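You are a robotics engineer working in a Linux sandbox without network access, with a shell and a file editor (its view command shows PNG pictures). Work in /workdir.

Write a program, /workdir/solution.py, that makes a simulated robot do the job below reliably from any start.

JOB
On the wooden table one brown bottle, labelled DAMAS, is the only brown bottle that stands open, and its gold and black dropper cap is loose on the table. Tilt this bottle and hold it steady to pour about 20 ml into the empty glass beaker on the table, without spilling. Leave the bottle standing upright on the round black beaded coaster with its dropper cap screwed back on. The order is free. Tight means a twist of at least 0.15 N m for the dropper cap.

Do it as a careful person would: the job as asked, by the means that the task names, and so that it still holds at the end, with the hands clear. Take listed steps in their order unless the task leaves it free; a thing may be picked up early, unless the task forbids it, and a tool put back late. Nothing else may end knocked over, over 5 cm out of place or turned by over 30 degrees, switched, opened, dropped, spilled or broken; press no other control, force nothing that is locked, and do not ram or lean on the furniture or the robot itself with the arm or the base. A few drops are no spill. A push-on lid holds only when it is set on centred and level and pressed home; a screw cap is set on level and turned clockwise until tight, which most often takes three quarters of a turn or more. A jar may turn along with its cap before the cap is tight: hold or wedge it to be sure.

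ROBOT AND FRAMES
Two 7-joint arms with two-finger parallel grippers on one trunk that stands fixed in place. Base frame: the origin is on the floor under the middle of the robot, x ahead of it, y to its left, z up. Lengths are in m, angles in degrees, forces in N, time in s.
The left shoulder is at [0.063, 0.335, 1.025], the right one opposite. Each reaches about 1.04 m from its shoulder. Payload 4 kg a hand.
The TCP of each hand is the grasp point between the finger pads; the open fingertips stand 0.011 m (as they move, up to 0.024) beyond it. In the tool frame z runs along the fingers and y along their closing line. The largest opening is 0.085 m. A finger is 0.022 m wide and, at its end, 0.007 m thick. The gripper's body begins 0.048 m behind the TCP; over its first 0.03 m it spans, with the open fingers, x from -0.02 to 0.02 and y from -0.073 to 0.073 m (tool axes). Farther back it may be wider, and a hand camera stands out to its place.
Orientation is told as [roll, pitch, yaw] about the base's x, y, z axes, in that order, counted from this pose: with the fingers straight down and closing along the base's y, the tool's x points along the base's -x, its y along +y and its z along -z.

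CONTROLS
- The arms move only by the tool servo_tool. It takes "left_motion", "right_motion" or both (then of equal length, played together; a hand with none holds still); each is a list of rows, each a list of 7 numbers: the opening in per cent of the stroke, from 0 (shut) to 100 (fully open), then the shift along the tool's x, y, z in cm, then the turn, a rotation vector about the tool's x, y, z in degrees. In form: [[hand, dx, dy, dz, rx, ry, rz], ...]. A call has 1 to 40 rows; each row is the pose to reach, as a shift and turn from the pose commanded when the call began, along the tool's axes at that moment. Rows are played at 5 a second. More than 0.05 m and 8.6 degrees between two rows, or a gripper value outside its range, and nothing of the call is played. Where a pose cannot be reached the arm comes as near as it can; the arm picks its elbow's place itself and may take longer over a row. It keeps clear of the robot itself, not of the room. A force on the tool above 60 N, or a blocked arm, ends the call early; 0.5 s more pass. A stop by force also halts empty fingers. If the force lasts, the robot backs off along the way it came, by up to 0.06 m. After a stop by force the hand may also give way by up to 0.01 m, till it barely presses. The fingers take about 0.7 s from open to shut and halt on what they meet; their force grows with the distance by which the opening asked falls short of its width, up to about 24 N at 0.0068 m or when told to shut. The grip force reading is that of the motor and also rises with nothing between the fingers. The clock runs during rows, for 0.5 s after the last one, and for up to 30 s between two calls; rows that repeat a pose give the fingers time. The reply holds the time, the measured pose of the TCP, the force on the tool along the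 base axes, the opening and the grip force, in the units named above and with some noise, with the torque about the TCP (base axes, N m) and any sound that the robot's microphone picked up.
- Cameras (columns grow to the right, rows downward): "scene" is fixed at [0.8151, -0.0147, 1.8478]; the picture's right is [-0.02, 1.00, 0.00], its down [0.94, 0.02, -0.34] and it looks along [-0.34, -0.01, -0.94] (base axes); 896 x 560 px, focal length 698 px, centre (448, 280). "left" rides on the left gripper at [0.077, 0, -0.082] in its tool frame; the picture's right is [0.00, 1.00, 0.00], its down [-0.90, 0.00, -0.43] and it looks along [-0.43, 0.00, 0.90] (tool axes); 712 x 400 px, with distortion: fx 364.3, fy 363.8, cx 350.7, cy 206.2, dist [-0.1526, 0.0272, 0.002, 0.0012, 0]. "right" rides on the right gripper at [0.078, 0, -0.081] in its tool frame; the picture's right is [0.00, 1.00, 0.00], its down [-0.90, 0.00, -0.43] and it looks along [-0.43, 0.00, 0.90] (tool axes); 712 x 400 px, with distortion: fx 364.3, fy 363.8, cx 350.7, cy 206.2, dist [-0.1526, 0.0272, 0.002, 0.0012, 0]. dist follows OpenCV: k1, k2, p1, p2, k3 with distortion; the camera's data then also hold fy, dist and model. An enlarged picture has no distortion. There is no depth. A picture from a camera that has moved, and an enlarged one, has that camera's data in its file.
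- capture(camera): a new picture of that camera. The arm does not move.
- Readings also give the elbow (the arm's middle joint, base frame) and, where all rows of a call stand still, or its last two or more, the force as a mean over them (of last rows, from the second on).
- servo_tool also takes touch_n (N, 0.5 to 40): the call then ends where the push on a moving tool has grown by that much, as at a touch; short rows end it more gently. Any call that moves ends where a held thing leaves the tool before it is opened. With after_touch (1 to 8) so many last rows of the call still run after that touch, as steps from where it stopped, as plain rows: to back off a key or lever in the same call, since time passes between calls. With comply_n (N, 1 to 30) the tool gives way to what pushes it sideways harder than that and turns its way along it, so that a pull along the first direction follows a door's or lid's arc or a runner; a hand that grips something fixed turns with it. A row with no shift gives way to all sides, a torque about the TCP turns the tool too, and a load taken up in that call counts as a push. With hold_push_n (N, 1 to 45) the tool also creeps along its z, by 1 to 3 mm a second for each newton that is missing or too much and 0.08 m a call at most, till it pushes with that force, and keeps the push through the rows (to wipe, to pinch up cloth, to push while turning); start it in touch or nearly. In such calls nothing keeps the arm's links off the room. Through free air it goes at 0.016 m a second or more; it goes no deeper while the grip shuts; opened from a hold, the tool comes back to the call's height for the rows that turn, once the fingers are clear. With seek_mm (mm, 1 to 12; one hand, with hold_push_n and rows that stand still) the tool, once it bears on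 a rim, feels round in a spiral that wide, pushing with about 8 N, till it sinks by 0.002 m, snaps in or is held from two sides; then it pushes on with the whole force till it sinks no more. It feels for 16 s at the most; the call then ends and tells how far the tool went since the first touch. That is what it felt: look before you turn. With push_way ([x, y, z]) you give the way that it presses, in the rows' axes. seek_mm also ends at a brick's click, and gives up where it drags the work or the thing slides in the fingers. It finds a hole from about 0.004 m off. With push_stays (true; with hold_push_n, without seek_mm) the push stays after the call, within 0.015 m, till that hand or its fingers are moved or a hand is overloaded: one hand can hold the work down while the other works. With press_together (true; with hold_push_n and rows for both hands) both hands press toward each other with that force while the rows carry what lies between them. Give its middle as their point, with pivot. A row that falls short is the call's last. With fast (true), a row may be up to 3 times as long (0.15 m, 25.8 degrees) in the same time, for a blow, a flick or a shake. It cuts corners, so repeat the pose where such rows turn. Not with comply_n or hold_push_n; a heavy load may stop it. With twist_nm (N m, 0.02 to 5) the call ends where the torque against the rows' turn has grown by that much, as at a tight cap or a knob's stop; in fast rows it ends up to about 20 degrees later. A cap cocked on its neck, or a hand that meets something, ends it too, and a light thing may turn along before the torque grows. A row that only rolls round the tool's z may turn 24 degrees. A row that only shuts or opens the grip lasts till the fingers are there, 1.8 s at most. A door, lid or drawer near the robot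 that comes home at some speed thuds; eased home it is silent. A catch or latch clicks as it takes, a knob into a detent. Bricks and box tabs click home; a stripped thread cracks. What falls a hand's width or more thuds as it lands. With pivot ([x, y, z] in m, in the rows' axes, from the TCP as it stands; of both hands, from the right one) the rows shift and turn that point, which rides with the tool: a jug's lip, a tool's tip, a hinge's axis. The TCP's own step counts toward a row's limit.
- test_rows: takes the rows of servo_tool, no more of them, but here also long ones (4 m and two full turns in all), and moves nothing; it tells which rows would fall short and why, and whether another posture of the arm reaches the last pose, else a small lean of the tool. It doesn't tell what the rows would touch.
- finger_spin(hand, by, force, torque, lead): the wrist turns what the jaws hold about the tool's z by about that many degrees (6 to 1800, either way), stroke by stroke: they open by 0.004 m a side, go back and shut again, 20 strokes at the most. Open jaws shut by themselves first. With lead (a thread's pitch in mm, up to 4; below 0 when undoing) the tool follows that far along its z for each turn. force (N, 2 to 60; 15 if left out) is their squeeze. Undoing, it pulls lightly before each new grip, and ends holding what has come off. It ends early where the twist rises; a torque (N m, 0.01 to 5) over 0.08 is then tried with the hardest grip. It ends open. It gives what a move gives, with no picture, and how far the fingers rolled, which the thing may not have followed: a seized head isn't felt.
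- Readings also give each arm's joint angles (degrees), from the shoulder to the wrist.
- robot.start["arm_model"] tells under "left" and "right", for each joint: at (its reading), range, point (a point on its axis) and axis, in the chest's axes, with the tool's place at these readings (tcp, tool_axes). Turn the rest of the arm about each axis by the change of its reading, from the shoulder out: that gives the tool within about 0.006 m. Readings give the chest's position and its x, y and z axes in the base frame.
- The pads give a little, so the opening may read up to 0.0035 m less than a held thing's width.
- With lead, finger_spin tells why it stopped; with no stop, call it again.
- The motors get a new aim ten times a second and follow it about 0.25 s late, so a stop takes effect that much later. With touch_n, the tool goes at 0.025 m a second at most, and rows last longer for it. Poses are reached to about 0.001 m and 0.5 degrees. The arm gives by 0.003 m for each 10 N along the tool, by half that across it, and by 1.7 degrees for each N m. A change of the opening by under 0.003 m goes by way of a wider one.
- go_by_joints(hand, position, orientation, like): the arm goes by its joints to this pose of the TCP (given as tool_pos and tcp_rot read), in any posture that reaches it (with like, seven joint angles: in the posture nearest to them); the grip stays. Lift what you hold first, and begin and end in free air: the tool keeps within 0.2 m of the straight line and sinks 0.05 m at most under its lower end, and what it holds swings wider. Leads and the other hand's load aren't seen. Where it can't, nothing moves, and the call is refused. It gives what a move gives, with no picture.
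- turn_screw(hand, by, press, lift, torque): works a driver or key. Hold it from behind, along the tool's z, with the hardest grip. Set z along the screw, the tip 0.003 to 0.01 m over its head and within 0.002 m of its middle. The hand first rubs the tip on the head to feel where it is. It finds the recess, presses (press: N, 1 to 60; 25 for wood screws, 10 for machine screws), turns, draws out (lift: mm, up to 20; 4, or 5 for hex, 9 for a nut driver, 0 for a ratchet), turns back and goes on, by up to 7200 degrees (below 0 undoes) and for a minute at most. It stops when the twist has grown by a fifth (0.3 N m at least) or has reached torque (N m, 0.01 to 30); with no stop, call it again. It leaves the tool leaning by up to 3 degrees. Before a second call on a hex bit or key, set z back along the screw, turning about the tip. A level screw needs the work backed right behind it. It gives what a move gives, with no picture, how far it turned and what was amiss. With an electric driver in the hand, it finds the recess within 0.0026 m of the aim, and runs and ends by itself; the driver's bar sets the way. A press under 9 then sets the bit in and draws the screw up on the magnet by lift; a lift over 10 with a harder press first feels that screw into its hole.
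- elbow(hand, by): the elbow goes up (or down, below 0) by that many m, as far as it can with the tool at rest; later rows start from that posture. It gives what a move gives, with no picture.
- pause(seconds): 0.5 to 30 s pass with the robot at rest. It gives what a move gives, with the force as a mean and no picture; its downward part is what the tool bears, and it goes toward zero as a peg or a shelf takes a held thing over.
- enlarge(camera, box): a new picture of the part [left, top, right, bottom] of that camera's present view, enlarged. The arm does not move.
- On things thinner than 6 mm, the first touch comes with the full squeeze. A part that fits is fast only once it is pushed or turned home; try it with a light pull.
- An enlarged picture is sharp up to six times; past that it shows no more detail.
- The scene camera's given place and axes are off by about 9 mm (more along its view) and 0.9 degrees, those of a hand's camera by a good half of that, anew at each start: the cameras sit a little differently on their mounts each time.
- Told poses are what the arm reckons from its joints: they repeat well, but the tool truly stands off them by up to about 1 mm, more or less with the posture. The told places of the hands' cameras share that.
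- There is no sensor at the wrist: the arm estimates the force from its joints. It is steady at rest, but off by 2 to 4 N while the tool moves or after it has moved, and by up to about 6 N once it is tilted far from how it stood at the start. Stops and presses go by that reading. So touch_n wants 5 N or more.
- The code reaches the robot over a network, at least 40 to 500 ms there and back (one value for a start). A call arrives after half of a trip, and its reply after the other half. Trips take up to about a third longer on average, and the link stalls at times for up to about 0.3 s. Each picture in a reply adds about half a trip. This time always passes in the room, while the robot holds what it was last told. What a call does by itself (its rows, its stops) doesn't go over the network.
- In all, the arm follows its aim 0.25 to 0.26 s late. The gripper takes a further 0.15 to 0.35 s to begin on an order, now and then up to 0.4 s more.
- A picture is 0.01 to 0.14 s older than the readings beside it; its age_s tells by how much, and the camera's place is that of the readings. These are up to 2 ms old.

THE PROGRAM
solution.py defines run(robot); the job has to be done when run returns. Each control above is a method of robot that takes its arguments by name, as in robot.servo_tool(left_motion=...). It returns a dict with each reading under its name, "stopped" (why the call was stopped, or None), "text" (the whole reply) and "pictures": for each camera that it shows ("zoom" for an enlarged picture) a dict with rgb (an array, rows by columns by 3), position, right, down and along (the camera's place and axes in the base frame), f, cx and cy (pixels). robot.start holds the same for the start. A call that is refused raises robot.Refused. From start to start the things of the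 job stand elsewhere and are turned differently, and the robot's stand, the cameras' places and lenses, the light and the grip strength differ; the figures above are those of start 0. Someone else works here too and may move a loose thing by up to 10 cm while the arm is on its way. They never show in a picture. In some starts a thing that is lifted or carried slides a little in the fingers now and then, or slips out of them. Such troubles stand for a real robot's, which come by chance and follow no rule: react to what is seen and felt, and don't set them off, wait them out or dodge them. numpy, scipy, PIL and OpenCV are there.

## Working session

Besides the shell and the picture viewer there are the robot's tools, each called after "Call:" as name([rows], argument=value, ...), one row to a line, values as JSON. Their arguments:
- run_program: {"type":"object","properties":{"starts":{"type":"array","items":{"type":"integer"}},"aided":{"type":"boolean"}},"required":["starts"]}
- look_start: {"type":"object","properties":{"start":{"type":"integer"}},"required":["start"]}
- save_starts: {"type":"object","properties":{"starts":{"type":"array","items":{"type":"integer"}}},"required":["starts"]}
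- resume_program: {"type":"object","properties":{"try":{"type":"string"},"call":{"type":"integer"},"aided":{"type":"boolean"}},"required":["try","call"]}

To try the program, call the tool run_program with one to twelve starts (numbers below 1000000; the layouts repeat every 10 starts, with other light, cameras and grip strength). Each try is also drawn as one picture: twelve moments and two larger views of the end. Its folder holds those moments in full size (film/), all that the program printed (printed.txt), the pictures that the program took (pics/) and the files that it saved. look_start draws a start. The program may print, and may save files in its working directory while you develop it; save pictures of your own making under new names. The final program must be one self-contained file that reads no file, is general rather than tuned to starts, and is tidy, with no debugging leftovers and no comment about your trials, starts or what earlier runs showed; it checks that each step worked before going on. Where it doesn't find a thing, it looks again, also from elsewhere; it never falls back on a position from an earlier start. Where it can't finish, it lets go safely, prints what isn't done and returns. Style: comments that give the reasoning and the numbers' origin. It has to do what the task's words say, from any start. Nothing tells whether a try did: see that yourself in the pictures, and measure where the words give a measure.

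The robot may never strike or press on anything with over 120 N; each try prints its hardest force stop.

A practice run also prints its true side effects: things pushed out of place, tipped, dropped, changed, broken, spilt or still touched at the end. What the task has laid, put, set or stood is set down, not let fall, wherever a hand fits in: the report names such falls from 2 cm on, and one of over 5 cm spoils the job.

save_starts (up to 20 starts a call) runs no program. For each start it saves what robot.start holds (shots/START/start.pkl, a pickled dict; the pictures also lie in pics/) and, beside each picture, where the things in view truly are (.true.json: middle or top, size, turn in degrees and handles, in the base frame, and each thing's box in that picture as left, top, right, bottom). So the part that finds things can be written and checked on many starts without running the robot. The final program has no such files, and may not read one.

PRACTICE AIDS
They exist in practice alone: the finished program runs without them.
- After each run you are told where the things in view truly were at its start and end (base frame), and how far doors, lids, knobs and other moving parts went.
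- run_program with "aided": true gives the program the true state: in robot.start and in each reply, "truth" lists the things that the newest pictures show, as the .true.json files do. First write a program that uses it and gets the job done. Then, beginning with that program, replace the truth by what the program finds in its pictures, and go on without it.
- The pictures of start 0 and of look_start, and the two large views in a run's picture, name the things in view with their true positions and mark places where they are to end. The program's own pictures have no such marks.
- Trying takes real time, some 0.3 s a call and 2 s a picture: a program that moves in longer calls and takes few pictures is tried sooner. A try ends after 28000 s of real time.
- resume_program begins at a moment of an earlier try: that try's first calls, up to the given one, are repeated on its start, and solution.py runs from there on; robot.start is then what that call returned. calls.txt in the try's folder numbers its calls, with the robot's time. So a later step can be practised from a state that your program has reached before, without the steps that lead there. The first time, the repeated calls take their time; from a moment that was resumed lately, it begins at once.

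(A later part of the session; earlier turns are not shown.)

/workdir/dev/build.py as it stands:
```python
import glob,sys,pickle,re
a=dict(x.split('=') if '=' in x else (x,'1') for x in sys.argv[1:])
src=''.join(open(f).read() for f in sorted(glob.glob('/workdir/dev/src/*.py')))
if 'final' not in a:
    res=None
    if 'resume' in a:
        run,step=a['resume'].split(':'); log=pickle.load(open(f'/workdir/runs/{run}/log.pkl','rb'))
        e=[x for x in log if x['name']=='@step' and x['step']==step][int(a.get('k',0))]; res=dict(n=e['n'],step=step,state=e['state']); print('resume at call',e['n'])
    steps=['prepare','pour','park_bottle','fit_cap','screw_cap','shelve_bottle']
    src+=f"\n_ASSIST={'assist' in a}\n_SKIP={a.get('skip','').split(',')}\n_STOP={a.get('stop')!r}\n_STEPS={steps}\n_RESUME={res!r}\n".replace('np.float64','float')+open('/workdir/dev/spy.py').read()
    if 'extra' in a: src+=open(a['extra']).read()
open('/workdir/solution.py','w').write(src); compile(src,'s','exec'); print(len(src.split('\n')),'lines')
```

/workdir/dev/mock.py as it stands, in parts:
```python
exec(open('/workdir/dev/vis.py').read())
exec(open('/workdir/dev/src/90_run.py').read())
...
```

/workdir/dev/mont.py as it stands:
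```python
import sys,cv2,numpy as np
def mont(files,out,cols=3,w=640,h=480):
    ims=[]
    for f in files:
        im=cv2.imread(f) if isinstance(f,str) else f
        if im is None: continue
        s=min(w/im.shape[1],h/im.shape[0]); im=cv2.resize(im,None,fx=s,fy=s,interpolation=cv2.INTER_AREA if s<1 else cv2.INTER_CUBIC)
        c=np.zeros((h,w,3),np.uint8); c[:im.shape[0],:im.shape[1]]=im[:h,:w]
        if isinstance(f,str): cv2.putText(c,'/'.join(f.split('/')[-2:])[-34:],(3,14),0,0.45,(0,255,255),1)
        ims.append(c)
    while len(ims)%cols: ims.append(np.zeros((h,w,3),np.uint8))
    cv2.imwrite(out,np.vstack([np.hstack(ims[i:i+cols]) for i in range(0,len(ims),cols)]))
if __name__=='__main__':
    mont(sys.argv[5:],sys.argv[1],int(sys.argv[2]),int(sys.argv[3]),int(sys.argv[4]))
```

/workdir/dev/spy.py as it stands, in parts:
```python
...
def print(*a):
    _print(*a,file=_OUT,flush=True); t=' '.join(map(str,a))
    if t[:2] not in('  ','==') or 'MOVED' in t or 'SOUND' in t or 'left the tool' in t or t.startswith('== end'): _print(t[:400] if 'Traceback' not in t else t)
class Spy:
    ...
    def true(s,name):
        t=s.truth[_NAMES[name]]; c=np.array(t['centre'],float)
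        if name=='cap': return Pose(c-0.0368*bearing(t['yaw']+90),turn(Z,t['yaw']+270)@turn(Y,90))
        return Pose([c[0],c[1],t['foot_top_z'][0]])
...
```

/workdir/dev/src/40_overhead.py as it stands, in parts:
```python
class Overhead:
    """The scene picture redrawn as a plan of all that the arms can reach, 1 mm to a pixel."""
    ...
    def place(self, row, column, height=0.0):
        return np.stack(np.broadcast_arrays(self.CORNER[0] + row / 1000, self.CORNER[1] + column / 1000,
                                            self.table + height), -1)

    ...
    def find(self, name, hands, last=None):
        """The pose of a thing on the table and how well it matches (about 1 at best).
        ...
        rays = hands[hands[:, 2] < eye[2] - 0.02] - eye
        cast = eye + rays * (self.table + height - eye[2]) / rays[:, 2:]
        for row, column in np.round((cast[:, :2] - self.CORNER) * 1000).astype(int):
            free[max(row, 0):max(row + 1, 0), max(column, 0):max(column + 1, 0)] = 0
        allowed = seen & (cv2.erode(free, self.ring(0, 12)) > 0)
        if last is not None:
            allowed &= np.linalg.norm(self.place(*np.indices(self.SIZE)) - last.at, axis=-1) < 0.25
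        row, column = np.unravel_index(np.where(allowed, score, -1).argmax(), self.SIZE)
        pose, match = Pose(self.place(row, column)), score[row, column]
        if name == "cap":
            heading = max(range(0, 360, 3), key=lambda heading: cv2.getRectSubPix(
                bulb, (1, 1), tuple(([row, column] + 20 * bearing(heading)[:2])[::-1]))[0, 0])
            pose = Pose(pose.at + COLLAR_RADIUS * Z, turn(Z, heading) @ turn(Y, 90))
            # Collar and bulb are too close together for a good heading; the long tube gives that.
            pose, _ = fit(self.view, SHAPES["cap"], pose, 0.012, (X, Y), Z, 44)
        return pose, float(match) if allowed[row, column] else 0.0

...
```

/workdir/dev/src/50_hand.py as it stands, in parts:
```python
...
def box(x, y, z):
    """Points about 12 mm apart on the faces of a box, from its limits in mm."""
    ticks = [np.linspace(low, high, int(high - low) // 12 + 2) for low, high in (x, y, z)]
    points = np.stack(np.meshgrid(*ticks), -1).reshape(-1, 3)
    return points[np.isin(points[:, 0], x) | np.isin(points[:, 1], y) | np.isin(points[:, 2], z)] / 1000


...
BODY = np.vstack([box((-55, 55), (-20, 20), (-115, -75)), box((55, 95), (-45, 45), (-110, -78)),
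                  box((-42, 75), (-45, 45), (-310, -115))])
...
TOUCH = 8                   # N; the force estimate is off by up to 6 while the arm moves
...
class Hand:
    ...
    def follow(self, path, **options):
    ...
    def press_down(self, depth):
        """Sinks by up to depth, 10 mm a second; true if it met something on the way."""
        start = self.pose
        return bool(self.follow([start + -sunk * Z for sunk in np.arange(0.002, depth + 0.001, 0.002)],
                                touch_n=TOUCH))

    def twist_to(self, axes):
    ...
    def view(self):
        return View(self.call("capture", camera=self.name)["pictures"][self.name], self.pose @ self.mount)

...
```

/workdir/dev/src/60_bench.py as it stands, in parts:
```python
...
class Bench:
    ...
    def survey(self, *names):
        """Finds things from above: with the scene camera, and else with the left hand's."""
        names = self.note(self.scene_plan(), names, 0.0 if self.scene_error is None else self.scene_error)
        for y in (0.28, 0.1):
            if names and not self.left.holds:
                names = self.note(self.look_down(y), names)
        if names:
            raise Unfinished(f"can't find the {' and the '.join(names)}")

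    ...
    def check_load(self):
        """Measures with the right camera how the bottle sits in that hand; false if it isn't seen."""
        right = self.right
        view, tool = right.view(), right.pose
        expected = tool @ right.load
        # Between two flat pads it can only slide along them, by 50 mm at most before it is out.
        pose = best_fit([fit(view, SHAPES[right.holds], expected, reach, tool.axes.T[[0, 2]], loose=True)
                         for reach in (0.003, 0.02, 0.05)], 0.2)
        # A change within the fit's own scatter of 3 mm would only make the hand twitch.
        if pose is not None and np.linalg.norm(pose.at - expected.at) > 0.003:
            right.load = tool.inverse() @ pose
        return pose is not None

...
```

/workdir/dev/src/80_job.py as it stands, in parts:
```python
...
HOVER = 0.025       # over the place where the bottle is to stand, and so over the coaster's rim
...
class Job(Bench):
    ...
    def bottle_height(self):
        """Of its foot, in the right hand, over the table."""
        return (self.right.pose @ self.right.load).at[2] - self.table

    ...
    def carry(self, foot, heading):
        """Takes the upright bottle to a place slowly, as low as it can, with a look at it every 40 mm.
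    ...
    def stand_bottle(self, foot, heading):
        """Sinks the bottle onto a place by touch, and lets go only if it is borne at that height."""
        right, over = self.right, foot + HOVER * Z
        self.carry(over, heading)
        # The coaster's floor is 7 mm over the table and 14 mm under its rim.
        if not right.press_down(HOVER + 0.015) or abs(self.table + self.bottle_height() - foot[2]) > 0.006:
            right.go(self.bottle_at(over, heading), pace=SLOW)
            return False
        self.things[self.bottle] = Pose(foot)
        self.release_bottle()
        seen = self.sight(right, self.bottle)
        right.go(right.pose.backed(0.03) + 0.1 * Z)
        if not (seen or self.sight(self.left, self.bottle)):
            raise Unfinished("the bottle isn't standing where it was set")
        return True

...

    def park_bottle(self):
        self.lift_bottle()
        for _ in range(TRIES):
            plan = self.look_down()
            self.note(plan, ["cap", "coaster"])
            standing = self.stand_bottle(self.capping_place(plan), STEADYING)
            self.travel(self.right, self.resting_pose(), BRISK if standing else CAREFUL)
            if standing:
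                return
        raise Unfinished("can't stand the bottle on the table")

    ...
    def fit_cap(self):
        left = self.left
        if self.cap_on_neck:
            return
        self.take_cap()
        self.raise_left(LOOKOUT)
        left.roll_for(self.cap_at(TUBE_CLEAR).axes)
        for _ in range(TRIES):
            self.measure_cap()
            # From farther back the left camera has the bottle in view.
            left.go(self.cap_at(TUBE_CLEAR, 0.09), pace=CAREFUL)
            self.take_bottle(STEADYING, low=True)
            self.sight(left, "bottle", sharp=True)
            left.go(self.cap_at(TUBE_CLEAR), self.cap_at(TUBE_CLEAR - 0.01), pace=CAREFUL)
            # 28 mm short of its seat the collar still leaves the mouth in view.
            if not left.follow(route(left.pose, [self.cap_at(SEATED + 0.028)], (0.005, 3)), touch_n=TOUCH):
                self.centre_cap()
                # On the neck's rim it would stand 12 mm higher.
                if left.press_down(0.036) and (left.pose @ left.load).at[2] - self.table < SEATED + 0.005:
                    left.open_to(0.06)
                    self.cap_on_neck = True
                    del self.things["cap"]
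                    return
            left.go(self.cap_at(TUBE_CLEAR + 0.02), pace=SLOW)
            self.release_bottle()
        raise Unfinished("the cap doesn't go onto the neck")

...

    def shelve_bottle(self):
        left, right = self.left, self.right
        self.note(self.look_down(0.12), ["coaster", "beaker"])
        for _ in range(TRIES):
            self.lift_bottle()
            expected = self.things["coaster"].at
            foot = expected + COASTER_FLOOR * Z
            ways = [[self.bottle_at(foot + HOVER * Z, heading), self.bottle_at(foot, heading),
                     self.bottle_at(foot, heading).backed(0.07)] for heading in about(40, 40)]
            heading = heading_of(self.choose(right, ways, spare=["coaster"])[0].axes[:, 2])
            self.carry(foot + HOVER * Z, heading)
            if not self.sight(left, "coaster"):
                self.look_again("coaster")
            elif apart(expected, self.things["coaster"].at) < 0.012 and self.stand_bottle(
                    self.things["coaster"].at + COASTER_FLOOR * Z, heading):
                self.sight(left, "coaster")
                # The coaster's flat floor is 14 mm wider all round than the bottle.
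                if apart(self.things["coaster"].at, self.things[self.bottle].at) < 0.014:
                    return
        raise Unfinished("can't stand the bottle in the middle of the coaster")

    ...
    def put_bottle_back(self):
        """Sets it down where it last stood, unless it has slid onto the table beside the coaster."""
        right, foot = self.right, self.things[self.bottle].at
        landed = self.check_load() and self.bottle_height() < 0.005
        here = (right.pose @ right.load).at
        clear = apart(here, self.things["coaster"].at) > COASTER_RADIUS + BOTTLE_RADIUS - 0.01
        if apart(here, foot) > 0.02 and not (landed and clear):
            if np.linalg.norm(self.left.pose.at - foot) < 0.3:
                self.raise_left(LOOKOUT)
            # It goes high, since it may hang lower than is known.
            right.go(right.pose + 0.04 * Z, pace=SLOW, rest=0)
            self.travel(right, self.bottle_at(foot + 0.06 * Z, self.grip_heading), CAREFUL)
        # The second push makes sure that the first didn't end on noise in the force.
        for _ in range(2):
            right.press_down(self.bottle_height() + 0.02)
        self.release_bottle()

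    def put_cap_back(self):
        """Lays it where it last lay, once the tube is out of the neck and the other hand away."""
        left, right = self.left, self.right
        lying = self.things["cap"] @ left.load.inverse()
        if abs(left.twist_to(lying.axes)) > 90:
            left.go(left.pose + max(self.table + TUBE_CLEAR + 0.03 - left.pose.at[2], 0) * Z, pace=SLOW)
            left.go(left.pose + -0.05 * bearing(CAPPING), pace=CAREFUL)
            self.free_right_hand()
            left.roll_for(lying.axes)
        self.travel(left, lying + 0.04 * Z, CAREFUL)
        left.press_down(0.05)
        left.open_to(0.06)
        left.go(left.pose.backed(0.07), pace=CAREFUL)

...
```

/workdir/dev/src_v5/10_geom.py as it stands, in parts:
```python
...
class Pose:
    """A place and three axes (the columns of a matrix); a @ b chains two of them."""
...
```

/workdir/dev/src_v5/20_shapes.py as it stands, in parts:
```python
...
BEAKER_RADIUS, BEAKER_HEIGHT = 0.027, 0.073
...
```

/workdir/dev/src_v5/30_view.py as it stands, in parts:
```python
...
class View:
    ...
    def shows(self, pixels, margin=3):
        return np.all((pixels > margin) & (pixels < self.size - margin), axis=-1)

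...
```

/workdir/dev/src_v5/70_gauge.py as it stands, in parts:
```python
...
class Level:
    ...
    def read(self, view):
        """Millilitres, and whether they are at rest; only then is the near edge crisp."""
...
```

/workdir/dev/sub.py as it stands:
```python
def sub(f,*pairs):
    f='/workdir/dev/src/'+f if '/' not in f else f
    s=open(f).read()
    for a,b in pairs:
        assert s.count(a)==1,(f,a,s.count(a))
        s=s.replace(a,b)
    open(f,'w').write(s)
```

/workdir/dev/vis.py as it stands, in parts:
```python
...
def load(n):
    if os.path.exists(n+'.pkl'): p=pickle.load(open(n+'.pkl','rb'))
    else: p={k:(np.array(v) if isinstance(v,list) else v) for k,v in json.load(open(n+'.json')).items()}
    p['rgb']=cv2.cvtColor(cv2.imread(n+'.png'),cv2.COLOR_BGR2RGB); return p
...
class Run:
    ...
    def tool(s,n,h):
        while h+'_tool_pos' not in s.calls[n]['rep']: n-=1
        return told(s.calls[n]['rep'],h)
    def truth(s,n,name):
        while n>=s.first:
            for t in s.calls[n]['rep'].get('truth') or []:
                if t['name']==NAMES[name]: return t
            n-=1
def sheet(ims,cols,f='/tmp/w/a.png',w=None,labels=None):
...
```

```bash
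cd /workdir/dev; cat > /tmp/w/e23.py <<'EOF'
from sub import sub
sub('50_hand.py',('''        """Sinks by up to depth, 10 mm a second; true if it met something on the way."""
        start = self.pose
        return bool(self.follow([start + -sunk * Z for sunk in np.arange(0.002, depth + 0.001, 0.002)],
                                touch_n=TOUCH))
''','''        """Sinks by 10 mm a second onto something that is expected at depth; true if it met anything.

        The rows go 25 mm further, since the arm lags and gives before the force shows.
        """
        start = self.pose
        return bool(self.follow([start + -sunk * Z for sunk in np.arange(0.002, max(depth, 0) + 0.025, 0.002)],
                                touch_n=TOUCH))
'''))
sub('60_bench.py',("for reach in (0.003, 0.02, 0.05)], 0.2)","for reach in (0.003, 0.02, 0.05)], 0.25)"))
sub('80_job.py',("right.press_down(HOVER + 0.015)","right.press_down(HOVER)"),("left.press_down(0.036)","left.press_down(0.028)"),
("right.press_down(self.bottle_height() + 0.02)","right.press_down(self.bottle_height())"),("left.press_down(0.05)","left.press_down(0.04)"))
EOF
PYTHONPATH=. python3 /tmp/w/e23.py; cd /workdir; cat > /tmp/w/q24.py <<'EOF'
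exec(open('/workdir/dev/vis.py').read())
src=open('/workdir/dev/src/40_overhead.py').read().replace("        pose, match = Pose(self.place(row","        self.score=np.where(allowed,score,-1)\n        pose, match = Pose(self.place(row"); exec(src)
ims=[];lab=[]
for d in sorted(glob.glob('runs/01[5-9]_*')):
    R=Run(d[5:])
    sc=[n for n,e in R.calls.items() if e['name']=='capture' and e['args']['camera']=='scene']
    st={e['step']:e['n'] for e in R.events if e['name']=='@step'}
    ns=[sc[0]]
    for k in('park_bottle','shelve_bottle'):
        if k in st: ns+=[n for n,e in R.calls.items() if e['name']=='capture' and e['args']['camera']=='left' and n>st[k]][:1]
    out=[]
    for n in ns:
        plan=Overhead(R.view(n),0.94); hands=np.vstack([R.tool(n,h).carry(np.vstack([BODY,box((-20,20),(-73,73),(-90,24))])) for h in('left','right')])
        p,m=plan.find('beaker',hands); t=np.array(R.truth(n,'beaker')['centre']) if R.truth(n,'beaker') else None
        if t is None: continue
        far=np.linalg.norm(plan.place(*np.indices(plan.SIZE))[...,:2]-t[:2],axis=-1)>0.05
        out.append((plan.score[~far].max(),plan.score[far].max()))
        if n==sc[0] and m<0.4:
            im=(np.exp(plan.plan(BEAKER_HEIGHT)[0])-8).clip(0,255).astype(np.uint8)[...,::-1]; r,c=((t[:2]-plan.CORNER)*1000).astype(int)
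            ims.append(cv2.resize(im[r-90:r+90,c-90:c+90],None,fx=2,fy=2)); lab.append(d[5:])
    if out[0][0]<0.5 or max(b for a,b in out)>0.25: print(d[5:],' | '.join(f'{a:.2f} {b:.2f}' for a,b in out))
sheet(ims[:6],6,labels=lab)
EOF
python3 /tmp/w/q24.py
```

```text
015_start36 0.36 0.20 | 0.08 0.22
016_start45 0.72 0.17 | 0.26 0.16 | 0.42 0.26
016_start50 0.81 0.15 | 0.29 0.16 | 0.38 0.26
016_start53 0.70 0.16 | 0.08 0.17 | 0.47 0.27
017_start60 0.62 0.20 | 0.33 0.40 | 0.53 0.22
017_start61 0.57 0.18 | 0.02 0.19 | 0.40 0.26
017_start65 0.36 0.22 | 0.37 0.18 | 0.40 0.21
018_start60 0.62 0.20 | 0.35 0.33 | 0.50 0.27
018_start65 0.36 0.22 | 0.34 0.17 | 0.46 0.22
018_start70 0.76 0.15 | 0.26 0.34 | 0.42 0.26
018_start71 0.51 0.15 | 0.06 0.19 | 0.32 0.27
018_start72 0.63 0.15 | 0.12 0.25 | 0.32 0.18
018_start74 0.46 0.18 | -1.00 0.14 | 0.23 0.15
018_start75 0.36 0.20 | 0.36 0.16 | 0.45 0.21
019_start85 0.33 0.16 | 0.28 0.16 | 0.40 0.23
019_start89 0.47 0.19 | -1.00 0.15 | 0.07 0.17
```

View /tmp/w/a.png

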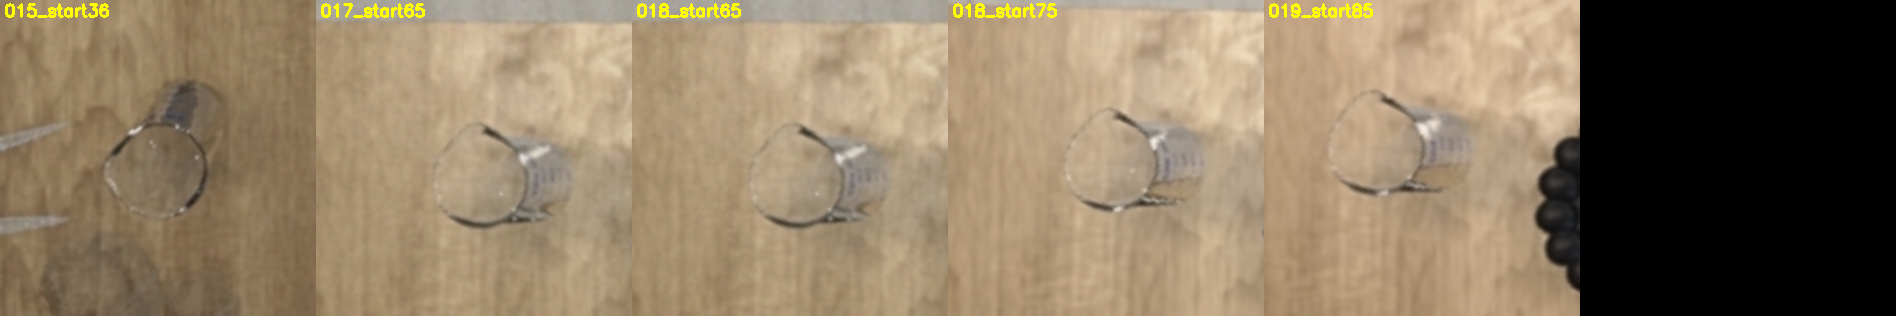

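```bash
cd /workdir/dev; PYTHONPATH=. python3 - <<'EOF'
from sub import sub
sub('60_bench.py',("for y in (0.28, 0.1):","for y in (0.12, 0.28):"))
EOF
cd /workdir; grep -B2 -A4 MOVED runs/016_start49/spy.txt runs/016_start52/spy.txt | cut -c1-200; python3 dev/build.py
```

```text
runs/016_start49/spy.txt-  [16 44s] check_load right bottle True err [ 0.5  0.2 -1. ] sup [[0.27, 0.54, 0.26], [0.56, 0.48, 0.35], [0.56, 0.48, 0.36]] at [0.6885 0.0512 0.9395] lean 0.0/0 cpu 0.17
runs/016_start49/spy.txt-  [18 47s] check_load right bottle True err [ 0.1  0.6 -1. ] sup [[0.55, 0.54, 0.37], [0.55, 0.54, 0.37], [0.54, 0.54, 0.37]] at [0.6882 0.0516 0.9795] lean 0.0/0 cpu 0.15
runs/016_start49/spy.txt:  [25 57s] beaker MOVED [ 5.5 -9.7 -1. ]
runs/016_start49/spy.txt-  [31 75s] note {'beaker': array([-0.7, -0.6, -1. ])}
runs/016_start49/spy.txt-  [35 86s] check_load right bottle True err [ 1.   0.3 -0.3] sup [[0.41, 0.46, 0.31], [0.41, 0.46, 0.31], [0.41, 0.46, 0.31]] at [ 0.58   -0.1589  1.0932] lean 0.1/0 cpu 0.15
runs/016_start49/spy.txt-  [41 95s] beaker [-0.1 -0.8 -1. ] [ 0.8599 -0.1008  0.9397]
runs/016_start49/spy.txt-  [42 95s] check_load right bottle True err [ 1.4 -0.1 -0.6] sup [[0.42, 0.47, 0.33], [0.42, 0.47, 0.33], [0.47, 0.25, 0.22]] at [ 0.8591 -0.1838  1.0239] lean 0.4/0 cpu 0.16
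--
runs/016_start52/spy.txt-  [16 44s] check_load right bottle True err [-0.2  0.2  1.1] sup [[0.48, 0.66, 0.41], [0.48, 0.66, 0.41], [0.48, 0.66, 0.41]] at [0.7698 0.1002 0.9406] lean 0.0/0 cpu 0.16
runs/016_start52/spy.txt-  [18 47s] check_load right bottle True err [-0.2  0.2  1.2] sup [[0.49, 0.65, 0.44], [0.49, 0.65, 0.44], [0.49, 0.65, 0.44]] at [0.7698 0.1002 0.9807] lean 0.0/0 cpu 0.16
runs/016_start52/spy.txt:  [25 56s] beaker MOVED [-0.4  0.   0.1]
runs/016_start52/spy.txt-  [31 73s] note {'beaker': array([-0.7, -1.6,  0.1])}
runs/016_start52/spy.txt-  [35 85s] check_load right bottle True err [-0.6 -0.3  0.6] sup [[0.48, 0.65, 0.46], [0.48, 0.65, 0.46], [0.48, 0.65, 0.46]] at [ 0.5797 -0.1596  1.0921] lean 0.4/0 cpu 0.15
runs/016_start52/spy.txt-  [41 93s] beaker [ 0.2 -0.7  0.1] [ 0.8102 -0.0507  0.9406]
runs/016_start52/spy.txt-  [42 93s] check_load right bottle True err [-0.1  0.2  0.7] sup [[0.41, 0.65, 0.45], [0.41, 0.65, 0.46], [0.39, 0.39, 0.21]] at [ 0.8099 -0.1358  1.0252] lean 0.1/0 cpu 0.17
1571 lines
```

Call:
run_program(starts=[60,65,36,88,90,91,92,93,94,95,97,99], aided=true)

```text
start 60: the program ran to its end; ended at 367 s after 207 calls; force stops 0; side effects: none; picture: runs/020_start60/film.png
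truly, at the start (base frame, m): dropper bottle middle [0.77, 0.05, 1.003], turned -90.0 degrees; glass beaker middle [0.679, -0.158, 0.977], turned -172.0 degrees; beaded black coaster middle [0.601, -0.026, 0.951], turned 81.0 degrees; dropper cap middle [0.677, 0.11, 0.955], turned -90.0 degrees
truly, at the end (base frame, m): dropper bottle middle [0.6, -0.023, 1.01], turned -73.0 degrees; glass beaker middle [0.679, -0.158, 0.977], turned -172.0 degrees; beaded black coaster middle [0.601, -0.026, 0.951], turned 81.0 degrees; dropper cap middle [0.6, -0.023, 1.031], turned 21.0 degrees; short plastic pipette middle [0.833, -0.244, 0.945], turned 16.0 degrees; long glass funnel middle [0.915, -0.151, 1.043], turned -90.0 degrees; small glass funnel middle [0.925, -0.089, 0.985], turned -90.0 degrees; short plastic pipette middle [0.876, -0.247, 0.945], turned 6.0 degrees
The beaker holds about 20 ml.
Done: the bottle stands capped on the coaster.
== end after call 207, t=367, wall=1496, began 00:05:31

start 65: the program ran to its end; ended at 429 s after 268 calls; force stops 0; side effects: none; picture: runs/020_start65/film.png
truly, at the start (base frame, m): dropper bottle middle [0.638, 0.15, 1.003], turned -19.0 degrees; glass beaker middle [0.647, -0.253, 0.977], turned -175.0 degrees; beaded black coaster middle [0.682, -0.127, 0.951], turned -90.0 degrees; dropper cap middle [0.677, 0.06, 0.955], turned -90.0 degrees
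truly, at the end (base frame, m): dropper bottle middle [0.683, -0.126, 1.01], turned -2.0 degrees; glass beaker middle [0.647, -0.253, 0.977], turned -175.0 degrees; beaded black coaster middle [0.682, -0.127, 0.951], turned -90.0 degrees; dropper cap middle [0.683, -0.126, 1.031], turned 39.0 degrees; short plastic pipette middle [0.833, -0.294, 0.945], turned 16.0 degrees; long glass funnel middle [0.915, -0.201, 1.043], turned -90.0 degrees; small glass funnel middle [0.925, -0.139, 0.985], turned -90.0 degrees; short plastic pipette middle [0.876, -0.297, 0.945], turned 6.0 degrees; small glass funnel middle [0.856, 0.116, 0.985], turned -90.0 degrees; short plastic pipette middle [0.8, 0.181, 0.945], turned 178.0 degrees
Trying again, as the bottle has slipped in the right hand.
The beaker holds about 19 ml.
Done: the bottle stands capped on the coaster.
== end after call 268, t=429, wall=1785, began 00:05:32

start 36: the program ran to its end; ended at 425 s after 220 calls; force stops 0; side effects: none; picture: runs/020_start36/film.png
truly, at the start (base frame, m): dropper bottle middle [0.634, 0.081, 1.003], turned -47.0 degrees; glass beaker middle [0.81, -0.05, 0.977], turned -90.0 degrees; beaded black coaster middle [0.602, -0.064, 0.951], turned 2.0 degrees; dropper cap middle [0.677, 0.16, 0.955], turned -90.0 degrees
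truly, at the end (base frame, m): dropper bottle middle [0.602, -0.064, 1.01], turned -31.0 degrees; glass beaker middle [0.81, -0.05, 0.977], turned -90.0 degrees; beaded black coaster middle [0.602, -0.064, 0.951], turned 2.0 degrees; dropper cap middle [0.602, -0.064, 1.031], turned 28.0 degrees; short plastic pipette middle [0.833, -0.194, 0.945], turned 16.0 degrees; short plastic pipette middle [0.876, -0.197, 0.945], turned 6.0 degrees; long glass funnel middle [0.915, -0.101, 1.043], turned -90.0 degrees; small glass funnel middle [0.925, -0.039, 0.985], turned -90.0 degrees
The beaker holds about 20 ml.
Done: the bottle stands capped on the coaster.
== end after call 220, t=424, wall=2004, began 00:07:15

start 88: the program ran to its end; ended at 384 s after 222 calls; force stops 0; side effects: none; picture: runs/020_start88/film.png
truly, at the start (base frame, m): dropper bottle middle [0.82, 0.05, 1.003], turned -90.0 degrees; glass beaker middle [0.716, -0.202, 0.977], turned -65.0 degrees; beaded black coaster middle [0.66, -0.061, 0.951], turned 70.0 degrees; dropper cap middle [0.726, 0.11, 0.955], turned -90.0 degrees
truly, at the end (base frame, m): dropper bottle middle [0.66, -0.056, 1.01], turned -72.0 degrees; glass beaker middle [0.716, -0.202, 0.977], turned -65.0 degrees; beaded black coaster middle [0.66, -0.061, 0.951], turned 70.0 degrees; dropper cap middle [0.66, -0.056, 1.031], turned 28.0 degrees; short plastic pipette middle [0.883, -0.244, 0.945], turned 16.0 degrees; long glass funnel middle [0.965, -0.151, 1.043], turned -90.0 degrees; short plastic pipette middle [0.926, -0.247, 0.945], turned 6.0 degrees; small glass funnel middle [0.975, -0.089, 0.985], turned -90.0 degrees
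The beaker holds about 20 ml.
Done: the bottle stands capped on the coaster.
== end after call 222, t=384, wall=1596, began 00:06:23

start 90: the program ran to its end; ended at 448 s after 213 calls; force stops 0; side effects: none; picture: runs/020_start90/film.png
truly, at the start (base frame, m): dropper bottle middle [0.77, 0.05, 1.003], turned -90.0 degrees; glass beaker middle [0.679, -0.158, 0.977], turned -172.0 degrees; beaded black coaster middle [0.601, -0.026, 0.951], turned 81.0 degrees; dropper cap middle [0.677, 0.11, 0.955], turned -90.0 degrees
truly, at the end (base frame, m): dropper bottle middle [0.601, -0.026, 1.01], turned -72.0 degrees; glass beaker middle [0.679, -0.158, 0.977], turned -172.0 degrees; beaded black coaster middle [0.601, -0.026, 0.951], turned 81.0 degrees; dropper cap middle [0.601, -0.026, 1.031], turned 40.0 degrees; short plastic pipette middle [0.833, -0.244, 0.945], turned 16.0 degrees; long glass funnel middle [0.915, -0.151, 1.043], turned -90.0 degrees; small glass funnel middle [0.925, -0.089, 0.985], turned -90.0 degrees; short plastic pipette middle [0.876, -0.247, 0.945], turned 6.0 degrees
The beaker holds about 22 ml.
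Done: the bottle stands capped on the coaster.
== end after call 213, t=447, wall=1783, began 00:06:21

start 91: the program ran to its end; ended at 390 s after 209 calls; force stops 0; side effects: none; picture: runs/020_start91/film.png
truly, at the start (base frame, m): dropper bottle middle [0.667, 0.172, 1.003], turned -86.0 degrees; glass beaker middle [0.81, -0.1, 0.977], turned -90.0 degrees; beaded black coaster middle [0.602, -0.055, 0.951], turned 91.0 degrees; dropper cap middle [0.677, 0.11, 0.955], turned -90.0 degrees
truly, at the end (base frame, m): dropper bottle middle [0.604, -0.05, 1.01], turned -72.0 degrees; glass beaker middle [0.81, -0.1, 0.977], turned -90.0 degrees; beaded black coaster middle [0.602, -0.055, 0.951], turned 91.0 degrees; dropper cap middle [0.604, -0.05, 1.031], turned 27.0 degrees; short plastic pipette middle [0.833, -0.244, 0.945], turned 16.0 degrees; long glass funnel middle [0.915, -0.151, 1.043], turned -90.0 degrees; short plastic pipette middle [0.876, -0.247, 0.945], turned 6.0 degrees; small glass funnel middle [0.925, -0.089, 0.985], turned -90.0 degrees
The beaker holds about 21 ml.
Done: the bottle stands capped on the coaster.
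== end after call 209, t=389, wall=1672, began 00:05:31

start 92: the program ran to its end; ended at 341 s after 198 calls; force stops 0; side effects: none; picture: runs/020_start92/film.png
truly, at the start (base frame, m): dropper bottle middle [0.77, 0.1, 1.003], turned -90.0 degrees; glass beaker middle [0.81, -0.05, 0.977], turned -90.0 degrees; beaded black coaster middle [0.602, -0.007, 0.951], turned 6.0 degrees; dropper cap middle [0.677, 0.16, 0.955], turned -90.0 degrees
truly, at the end (base frame, m): dropper bottle middle [0.601, -0.006, 1.01], turned -78.0 degrees; glass beaker middle [0.81, -0.05, 0.977], turned -90.0 degrees; beaded black coaster middle [0.602, -0.007, 0.951], turned 6.0 degrees; dropper cap middle [0.601, -0.006, 1.031], turned 41.0 degrees; short plastic pipette middle [0.833, -0.194, 0.945], turned 16.0 degrees; long glass funnel middle [0.915, -0.101, 1.043], turned -90.0 degrees; short plastic pipette middle [0.876, -0.197, 0.945], turned 6.0 degrees; small glass funnel middle [0.925, -0.039, 0.985], turned -90.0 degrees
The beaker holds about 19 ml.
Done: the bottle stands capped on the coaster.
== end after call 198, t=340, wall=1423, began 00:06:21

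start 93: the program ran to its end; ended at 401 s after 210 calls; force stops 0; side effects: none; picture: runs/020_start93/film.png
truly, at the start (base frame, m): dropper bottle middle [0.77, 0.05, 1.003], turned -90.0 degrees; glass beaker middle [0.81, -0.1, 0.977], turned -90.0 degrees; beaded black coaster middle [0.633, -0.05, 0.951], turned 84.0 degrees; dropper cap middle [0.677, 0.11, 0.955], turned -90.0 degrees
truly, at the end (base frame, m): dropper bottle middle [0.631, -0.047, 1.01], turned -79.0 degrees; glass beaker middle [0.81, -0.1, 0.977], turned -90.0 degrees; beaded black coaster middle [0.633, -0.05, 0.951], turned 84.0 degrees; dropper cap middle [0.631, -0.047, 1.031], turned 41.0 degrees; short plastic pipette middle [0.833, -0.244, 0.945], turned 16.0 degrees; long glass funnel middle [0.915, -0.151, 1.043], turned -90.0 degrees; short plastic pipette middle [0.876, -0.247, 0.945], turned 6.0 degrees; small glass funnel middle [0.925, -0.089, 0.985], turned -90.0 degrees; small glass funnel middle [0.856, 0.166, 0.985], turned -90.0 degrees
The beaker holds about 20 ml.
Done: the bottle stands capped on the coaster.
== end after call 210, t=400, wall=2072, began 00:05:32

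start 94: the program ran to its end; ended at 424 s after 240 calls; force stops 0; side effects: none; picture: runs/020_start94/film.png
truly, at the start (base frame, m): dropper bottle middle [0.676, 0.074, 1.003], turned -27.0 degrees; glass beaker middle [0.86, -0.05, 0.977], turned -90.0 degrees; beaded black coaster middle [0.683, -0.062, 0.951], turned -72.0 degrees; dropper cap middle [0.727, 0.16, 0.955], turned -90.0 degrees
truly, at the end (base frame, m): dropper bottle middle [0.683, -0.06, 1.01], turned -27.0 degrees; glass beaker middle [0.86, -0.05, 0.977], turned -90.0 degrees; beaded black coaster middle [0.683, -0.062, 0.951], turned -72.0 degrees; dropper cap middle [0.683, -0.06, 1.031], turned 42.0 degrees; short plastic pipette middle [0.883, -0.194, 0.945], turned 16.0 degrees; short plastic pipette middle [0.926, -0.197, 0.945], turned 6.0 degrees; long glass funnel middle [0.965, -0.101, 1.043], turned -90.0 degrees; small glass funnel middle [0.975, -0.039, 0.985], turned -90.0 degrees
The beaker holds about 19 ml.
Done: the bottle stands capped on the coaster.
== end after call 240, t=424, wall=1906, began 00:07:16

start 95: the program ran to its end; ended at 426 s after 223 calls; force stops 0; side effects: none; picture: runs/020_start95/film.png
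truly, at the start (base frame, m): dropper bottle middle [0.638, 0.15, 1.003], turned -19.0 degrees; glass beaker middle [0.647, -0.253, 0.977], turned -175.0 degrees; beaded black coaster middle [0.682, -0.127, 0.951], turned -90.0 degrees; dropper cap middle [0.677, 0.06, 0.955], turned -90.0 degrees
truly, at the end (base frame, m): dropper bottle middle [0.682, -0.128, 1.01], turned 2.0 degrees; glass beaker middle [0.647, -0.253, 0.977], turned -175.0 degrees; beaded black coaster middle [0.682, -0.127, 0.951], turned -90.0 degrees; dropper cap middle [0.682, -0.128, 1.031], turned 15.0 degrees; short plastic pipette middle [0.833, -0.294, 0.945], turned 16.0 degrees; long glass funnel middle [0.915, -0.201, 1.043], turned -90.0 degrees; small glass funnel middle [0.925, -0.139, 0.985], turned -90.0 degrees; short plastic pipette middle [0.876, -0.297, 0.945], turned 6.0 degrees; small glass funnel middle [0.856, 0.116, 0.985], turned -90.0 degrees; short plastic pipette middle [0.8, 0.181, 0.945], turned 178.0 degrees
The beaker holds about 19 ml.
Done: the bottle stands capped on the coaster.
== end after call 223, t=426, wall=1640, began 00:07:17

start 97: the program ran to its end; ended at 408 s after 209 calls; force stops 0; side effects: none; picture: runs/020_start97/film.png
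truly, at the start (base frame, m): dropper bottle middle [0.82, 0.05, 1.003], turned -90.0 degrees; glass beaker middle [0.86, -0.1, 0.977], turned -90.0 degrees; beaded black coaster middle [0.678, -0.088, 0.951], turned 8.0 degrees
truly, at the end (base frame, m): dropper bottle middle [0.678, -0.087, 1.01], turned -78.0 degrees; glass beaker middle [0.86, -0.1, 0.977], turned -90.0 degrees; beaded black coaster middle [0.678, -0.088, 0.951], turned 8.0 degrees; dropper cap middle [0.678, -0.087, 1.031], turned 41.0 degrees; short plastic pipette middle [0.883, -0.244, 0.945], turned 16.0 degrees; short plastic pipette middle [0.926, -0.247, 0.945], turned 6.0 degrees; long glass funnel middle [0.965, -0.151, 1.043], turned -90.0 degrees; small glass funnel middle [0.975, -0.089, 0.985], turned -90.0 degrees
The beaker holds about 20 ml.
Done: the bottle stands capped on the coaster.
== end after call 209, t=407, wall=1579, began 00:06:22

start 99: the program ran to its end; ended at 381 s after 229 calls; force stops 0; side effects: none; picture: runs/020_start99/film.png
truly, at the start (base frame, m): dropper bottle middle [0.688, 0.051, 1.003], turned -159.0 degrees; glass beaker middle [0.86, -0.1, 0.977], turned -90.0 degrees; beaded black coaster middle [0.673, -0.1, 0.951], turned 6.0 degrees; dropper cap middle [0.727, 0.11, 0.955], turned -90.0 degrees
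truly, at the end (base frame, m): dropper bottle middle [0.671, -0.099, 1.01], turned 171.0 degrees; glass beaker middle [0.86, -0.1, 0.977], turned -90.0 degrees; beaded black coaster middle [0.673, -0.1, 0.951], turned 6.0 degrees; dropper cap middle [0.671, -0.099, 1.031], turned 39.0 degrees; short plastic pipette middle [0.883, -0.244, 0.945], turned 16.0 degrees; short plastic pipette middle [0.926, -0.247, 0.945], turned 6.0 degrees; long glass funnel middle [0.965, -0.151, 1.043], turned -90.0 degrees; small glass funnel middle [0.975, -0.089, 0.985], turned -90.0 degrees
The beaker holds about 20 ml.
Done: the bottle stands capped on the coaster.
== end after call 229, t=381, wall=1570, began 00:07:19
```

```bash
cd /workdir; cat > /tmp/w/q25.py <<'EOF'
exec(open('/workdir/dev/vis.py').read())
n=0
for d in sorted(glob.glob('runs/0[012]*_*')):
    if not os.path.exists(d+'/log.pkl'): continue
    try: log=pickle.load(open(d+'/log.pkl','rb'))
    except Exception: continue
    calls=[e for e in log if isinstance(e,dict) and e.get('name','@')[0]!='@' and 'rep' in e]
    if not calls: continue
    n+=1; last={}; touched=set()
    for e in calls:
        r=e['rep']
        if r.get('right_grip_force',0)>15: touched.add('dropper bottle')
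        if r.get('left_grip_force',0)>15: touched.add('dropper cap')
        for t in r.get('truth') or []:
            k=t['name']
            if k in('dropper bottle','dropper cap','glass beaker','beaded black coaster') and k not in touched:
                if k in last and np.linalg.norm(np.array(t['centre'])-last[k][0])>0.012: print(d[5:],e['n'],k,np.round(np.array(t['centre'])-last[k][0],3),last[k][1],t['yaw'],'left',r.get('left_tool_pos'),'right',r.get('right_tool_pos'))
                last[k]=(np.array(t['centre']),t['yaw'])
print(n)
EOF
python3 /tmp/w/q25.py; grep -B4 -A8 "Trying again" runs/020_start65/spy.txt | cut -c1-220; for f in runs/020_*; do echo $f $(grep -o "tilt [0-9.]* level [0-9.]*" $f/spy.txt | tail -6 | sed 's/tilt //; s/ level /:/') $(grep -o "collar_height [0-9.]*" $f/spy.txt) $(grep -o "twist.*" $f/spy.txt | sed 's/.*for//'); done
```

```text
017_start65 112 beaded black coaster [-0.004 -0.049  0.   ] -90.0 -102.0 left [0.5, 0.1199, 1.2585] right [0.6766, -0.1217, 1.057]
017_start65 114 glass beaker [-0.009 -0.029  0.   ] -174.0 -162.0 left [0.5, 0.1198, 1.2585] right [0.6761, -0.1214, 1.0949]
017_start65 114 beaded black coaster [-0.009 -0.024  0.   ] -102.0 -108.0 left [0.5, 0.1198, 1.2585] right [0.6761, -0.1214, 1.0949]
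019_start83 23 dropper cap [-0.001  0.012 -0.002] -90.0 -78.0 left [0.5001, 0.2798, 1.2604] right [0.7216, 0.1077, 1.0621]
019_start86 101 beaded black coaster [-0.001 -0.016  0.   ] 2.0 -3.0 left [0.4994, 0.1205, 1.2606] right [0.6047, -0.0288, 1.0394]
96
  [11 39s] sight right bottle True err [-0.6 -1.6 -0.9] sup [[0.27, 0.25, 0.57], [0.32, 0.89, 0.41], [0.32, 0.89, 0.41]] at [0.6374 0.1484 0.9386]  cpu 0.40
  [14 41s] sight right bottle True err [ 0.2 -1.4 -0.9] sup [[0.67, 0.72, 0.57], [0.67, 0.71, 0.57], [0.67, 0.72, 0.57]] at [0.6382 0.1486 0.9386]  cpu 0.16
  [17 46s] check_load right bottle True err [ 0.2 -1.2 -0.9] sup [[0.51, 0.58, 0.48], [0.51, 0.58, 0.48], [0.5, 0.57, 0.48]] at [0.6382 0.1488 0.9386] lean 0.0/0 cpu 0.17
  [19 48s] check_load right bottle True err [ 5.3 -2.7 -7. ] sup [[0.08, 0.05, 0.32], [0.14, 0.16, 0.2], [0.49, 0.3, 0.14]] at [0.6442 0.1472 0.9385] lean 0.1/0 cpu 0.18
Trying again, as the bottle has slipped in the right hand.
  [20 48s] check_load right bottle True err [ 0.8 -1.8 -3.1] sup [[0.56, 0.33, 0.15], [0.4, 0.75, 0.26], [0.52, 0.32, 0.11]] at [0.6397 0.1481 0.9424] lean 0.1/0 cpu 0.15
   stop 21 stopped in row 8 (right hand): the force on the tool changed 
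   stop 23 stopped in row 5 (right hand): the force on the tool changed 
== pour after call 26, t=58, wall=96
  [32 64s] sight right bottle True err [-0.6 -1.5 -0.9] sup [[0.57, 0.84, 0.65], [0.57, 0.84, 0.65], [0.57, 0.84, 0.65]] at [0.6374 0.1485 0.9386]  cpu 0.13
  [34 66s] sight right bottle True err [-0.9 -1.1 -0.9] sup [[0.7, 0.76, 0.64], [0.7, 0.76, 0.64], [0.7, 0.76, 0.64]] at [0.6371 0.1489 0.9386]  cpu 0.16
  [37 71s] check_load right bottle True err [-0.9 -1.  -0.9] sup [[0.46, 0.6, 0.46], [0.46, 0.6, 0.46], [0.46, 0.58, 0.47]] at [0.6371 0.149  0.9386] lean 0.0/0 cpu 0.18
  [39 73s] check_load right bottle True err [-0.7 -0.9 -1.3] sup [[0.46, 0.57, 0.43], [0.47, 0.57, 0.42], [0.46, 0.57, 0.43]] at [0.6373 0.1491 0.9732] lean 0.0/0 cpu 0.17
runs/020_start36 86.64:8.3 88.12:16.0 88.31:17.2 88.70:17.6 89.09:20.6 0.10:20.3 collar_height 120.5 346.0
runs/020_start60 85.44:2.7 86.83:9.7 87.75:15.4 88.21:15.4 88.76:19.6 0.28:19.7 collar_height 120.2 346.0
runs/020_start65 84.35:0.0 85.76:3.2 86.85:12.0 87.41:14.4 88.50:19.4 0.34:19.4 collar_height 120.7 387.0
runs/020_start88 85.48:2.5 86.64:2.0 88.17:13.3 88.56:17.6 88.75:20.1 0.16:20.1 collar_height 120.5 376.0
runs/020_start90 86.77:9.5 87.86:14.7 88.49:17.2 88.83:17.4 89.29:21.7 0.23:21.7 collar_height 120.4 360.0
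runs/020_start91 85.59:3.1 86.70:7.0 87.72:13.8 88.38:18.3 89.03:20.6 0.10:21.0 collar_height 120.1 353.0
runs/020_start92 84.62:0.0 85.91:2.9 86.69:6.8 88.06:12.7 88.60:18.7 0.23:18.8 collar_height 120.5 360.0
runs/020_start93 87.94:16.9 88.23:17.8 88.23:16.2 88.72:17.4 89.23:21.7 0.03:19.9 collar_height 120.2 360.0
runs/020_start94 87.19:17.4 87.60:17.4 87.60:17.4 88.05:17.4 88.59:21.4 0.28:19.4 collar_height 120.4 375.0
runs/020_start95 84.89:0.0 85.90:0.0 87.02:8.6 87.94:13.1 88.62:18.7 0.13:18.8 collar_height 120.2 360.0
runs/020_start97 86.63:6.8 88.04:14.7 88.47:17.4 88.47:17.9 88.91:20.3 0.10:20.5 collar_height 120.6 372.0
runs/020_start99 84.65:0.0 85.72:3.2 86.71:7.7 87.56:14.0 88.52:19.6 0.40:19.7 collar_height 120.3 373.0
```

```bash
cd /workdir; ls runs | tr '\n' ' ' | cut -c1-900; echo; ls runs/005* runs/001* | head -30; python3 - <<'EOF'
import glob,json,numpy as np,os,collections
# true.json files beside pictures, if any
for d in sorted(glob.glob('/workdir/runs/*')):
    fs=sorted(glob.glob(d+'/pics/*.true.json'))
    if fs: print(d,len(fs)); break
EOF
grep -l MOVED runs/*/spy.txt runs/*/printed.txt 2>/dev/null | tr '\n' ' '
```

```text
002_start0 003_start0 004_start0 005_start0 006_start0 007_start0 008_start0 009_start0 010_start0 011_start1 011_start5 012_start10 012_start11 012_start12 012_start13 012_start14 012_start15 013_start10 013_start14 013_start15 013_start16 013_start17 013_start18 013_start19 013_start23 014_start20 014_start21 014_start22 014_start24 014_start25 014_start26 014_start27 014_start28 014_start29 014_start31 014_start32 014_start33 015_start24 015_start28 015_start34 015_start35 015_start36 015_start37 015_start38 015_start39 015_start40 015_start41 015_start42 015_start43 016_start44 016_start45 016_start46 016_start47 016_start48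 016_start49 016_start50 016_start51 016_start52 016_start53 016_start54 016_start55 017_start60 017_start61 017_start62 017_start63 017_start64 017_start65 017_start66 017_start67 017_start68 017_start69 018_start60 018_start65 018_start69 018_start70 018_start71

runs/005_start0:
calls.txt
end1.pkl
end1.png
end2.pkl
end2.png
end3.pkl
end3.png
film
film.png
g0.pkl
g0.png
g0_pose.pkl
g1.pkl
g1.png
g1_pose.pkl
g2.pkl
g2.png
g2_pose.pkl
g3.pkl
g3.png
g3_pose.pkl
hi.pkl
hi.png
hil.pkl
hil.png
l50.pkl
l50.png
l80.pkl
l80.png
runs/016_start49/spy.txt runs/016_start52/spy.txt runs/017_start60/spy.txt runs/017_start61/spy.txt runs/018_start60/spy.txt runs/018_start70/spy.txt runs/018_start71/spy.txt runs/014_start31/printed.txt runs/016_start49/printed.txt runs/016_start52/printed.txt runs/017_start60/printed.txt runs/017_start61/printed.txt runs/018_start60/printed.txt runs/018_start70/printed.txt runs/018_start71/printed.txt ls: cannot access 'runs/001*': No such file or directory
```

```bash
cd /workdir; grep -n -B8 -A8 MOVED runs/014_start31/printed.txt | cut -c1-200 | head -50; ls runs/014_start31; python3 - <<'EOF'
import pickle,numpy as np,glob,os
for d in sorted(glob.glob('/workdir/runs/01[1-4]_*')):
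    if not os.path.exists(d+'/log.pkl'): print(d,'no log'); continue
    log=pickle.load(open(d+'/log.pkl','rb')); P={}
    for e in log:
        if 'rep' not in e: continue
        for t in e['rep'].get('truth') or []:
            if t['name'] in('glass beaker','beaded black coaster'): P.setdefault(t['name'],[]).append((e['n'],tuple(t['centre'])))
    for k,v in P.items():
        a=np.array([x[1] for x in v])
        if np.ptp(a,axis=0).max()>0.01: print(d,k,[v[i] for i in range(len(v)) if i==0 or v[i][1]!=v[i-1][1]][:8])
EOF
```

```text
12-  [30 56s] tilt 72.95 level 0.0 0.0c(0.01 0.07 0.06)
13-  [33 60s] tilt 76.54 level 0.0 0.0c(0.01 0.07 0.05)
14-  [36 64s] tilt 79.14 level 0.0 0.0c(0.01 0.07 0.06)
15-  [39 68s] tilt 81.03 level 0.0 0.0c(0.01 0.07 0.06)
16-  [42 72s] tilt 82.39 level 0.0 0.0c(0.01 0.07 0.05)
17-  [45 76s] tilt 83.49 level 0.0 0.0c(0.01 0.06 0.05)
18-  [59 101s] tilt 84.59 level 2.2 2.2(0.03 0.06 0.06) 2.2(0.02 0.06 0.06) 2.2(0.02 0.06 0.06) 2.2(0.02 0.06 0.06) 2.2(0.03 0.06 0.06) 2.2(0.02 0.07 0.06)
19-  [73 125s] tilt 85.69 level 2.2 2.2(0.08 0.05 0.06) 2.2(0.07 0.05 0.06) 2.2(0.07 0.05 0.06) 2.2(0.08 0.06 0.06) 2.2(0.07 0.06 0.06) 2.2(0.07 0.06 0.06)
20:  [76 128s] level MOVED [] [ 0.4 -0.3 -0.3]
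21-  [84 151s] note {'beaker': array([-1.1, -6.9, -0.3])}
22-  [92 164s] beaker [ 0.9 -0.6 -0.3] [ 0.8109 -0.1006  0.9404]
23-  [93 164s] check_load right bottle True err [ 0.1 -0.8  0.2] sup [[0.46, 0.53, 0.29], [0.43, 0.53, 0.29], [0.58, 0.64, 0.16]] at [ 0.809  -0.1909  1.0247] lean 0.1/0 cpu 0.55
24-  [95 170s] check_load right bottle True err [-0.2 -1.   0.1] sup [[0.43, 0.51, 0.27], [0.43, 0.53, 0.27], [0.35, 0.3, 0.25]] at [ 0.8108 -0.2379  1.0274] lean 68.0/68 cpu 0.54
25-  [96 170s] tilt 86.79 level 9.2 9.2c(0.17 0.17 0.12)
26-  [102 183s] tilt 86.89 level 11.3 11.7(0.17 0.03 0.04) 11.3c(0.18 0.18 0.09)
27-  [113 200s] tilt 87.95 level 17.9 17.8(0.16 0.08 0.05) 17.9(0.17 0.13 0.07) 19.9(0.18 0.05 0.11) 20.1(0.17 0.13 0.11) 17.9c(0.18 0.22 0.11)
28-  [116 203s] tilt 88.25 level 17.9 17.9c(0.18 0.20 0.11)
calls.txt
film
film.png
log.pkl
pics
printed.txt
solution.py
```

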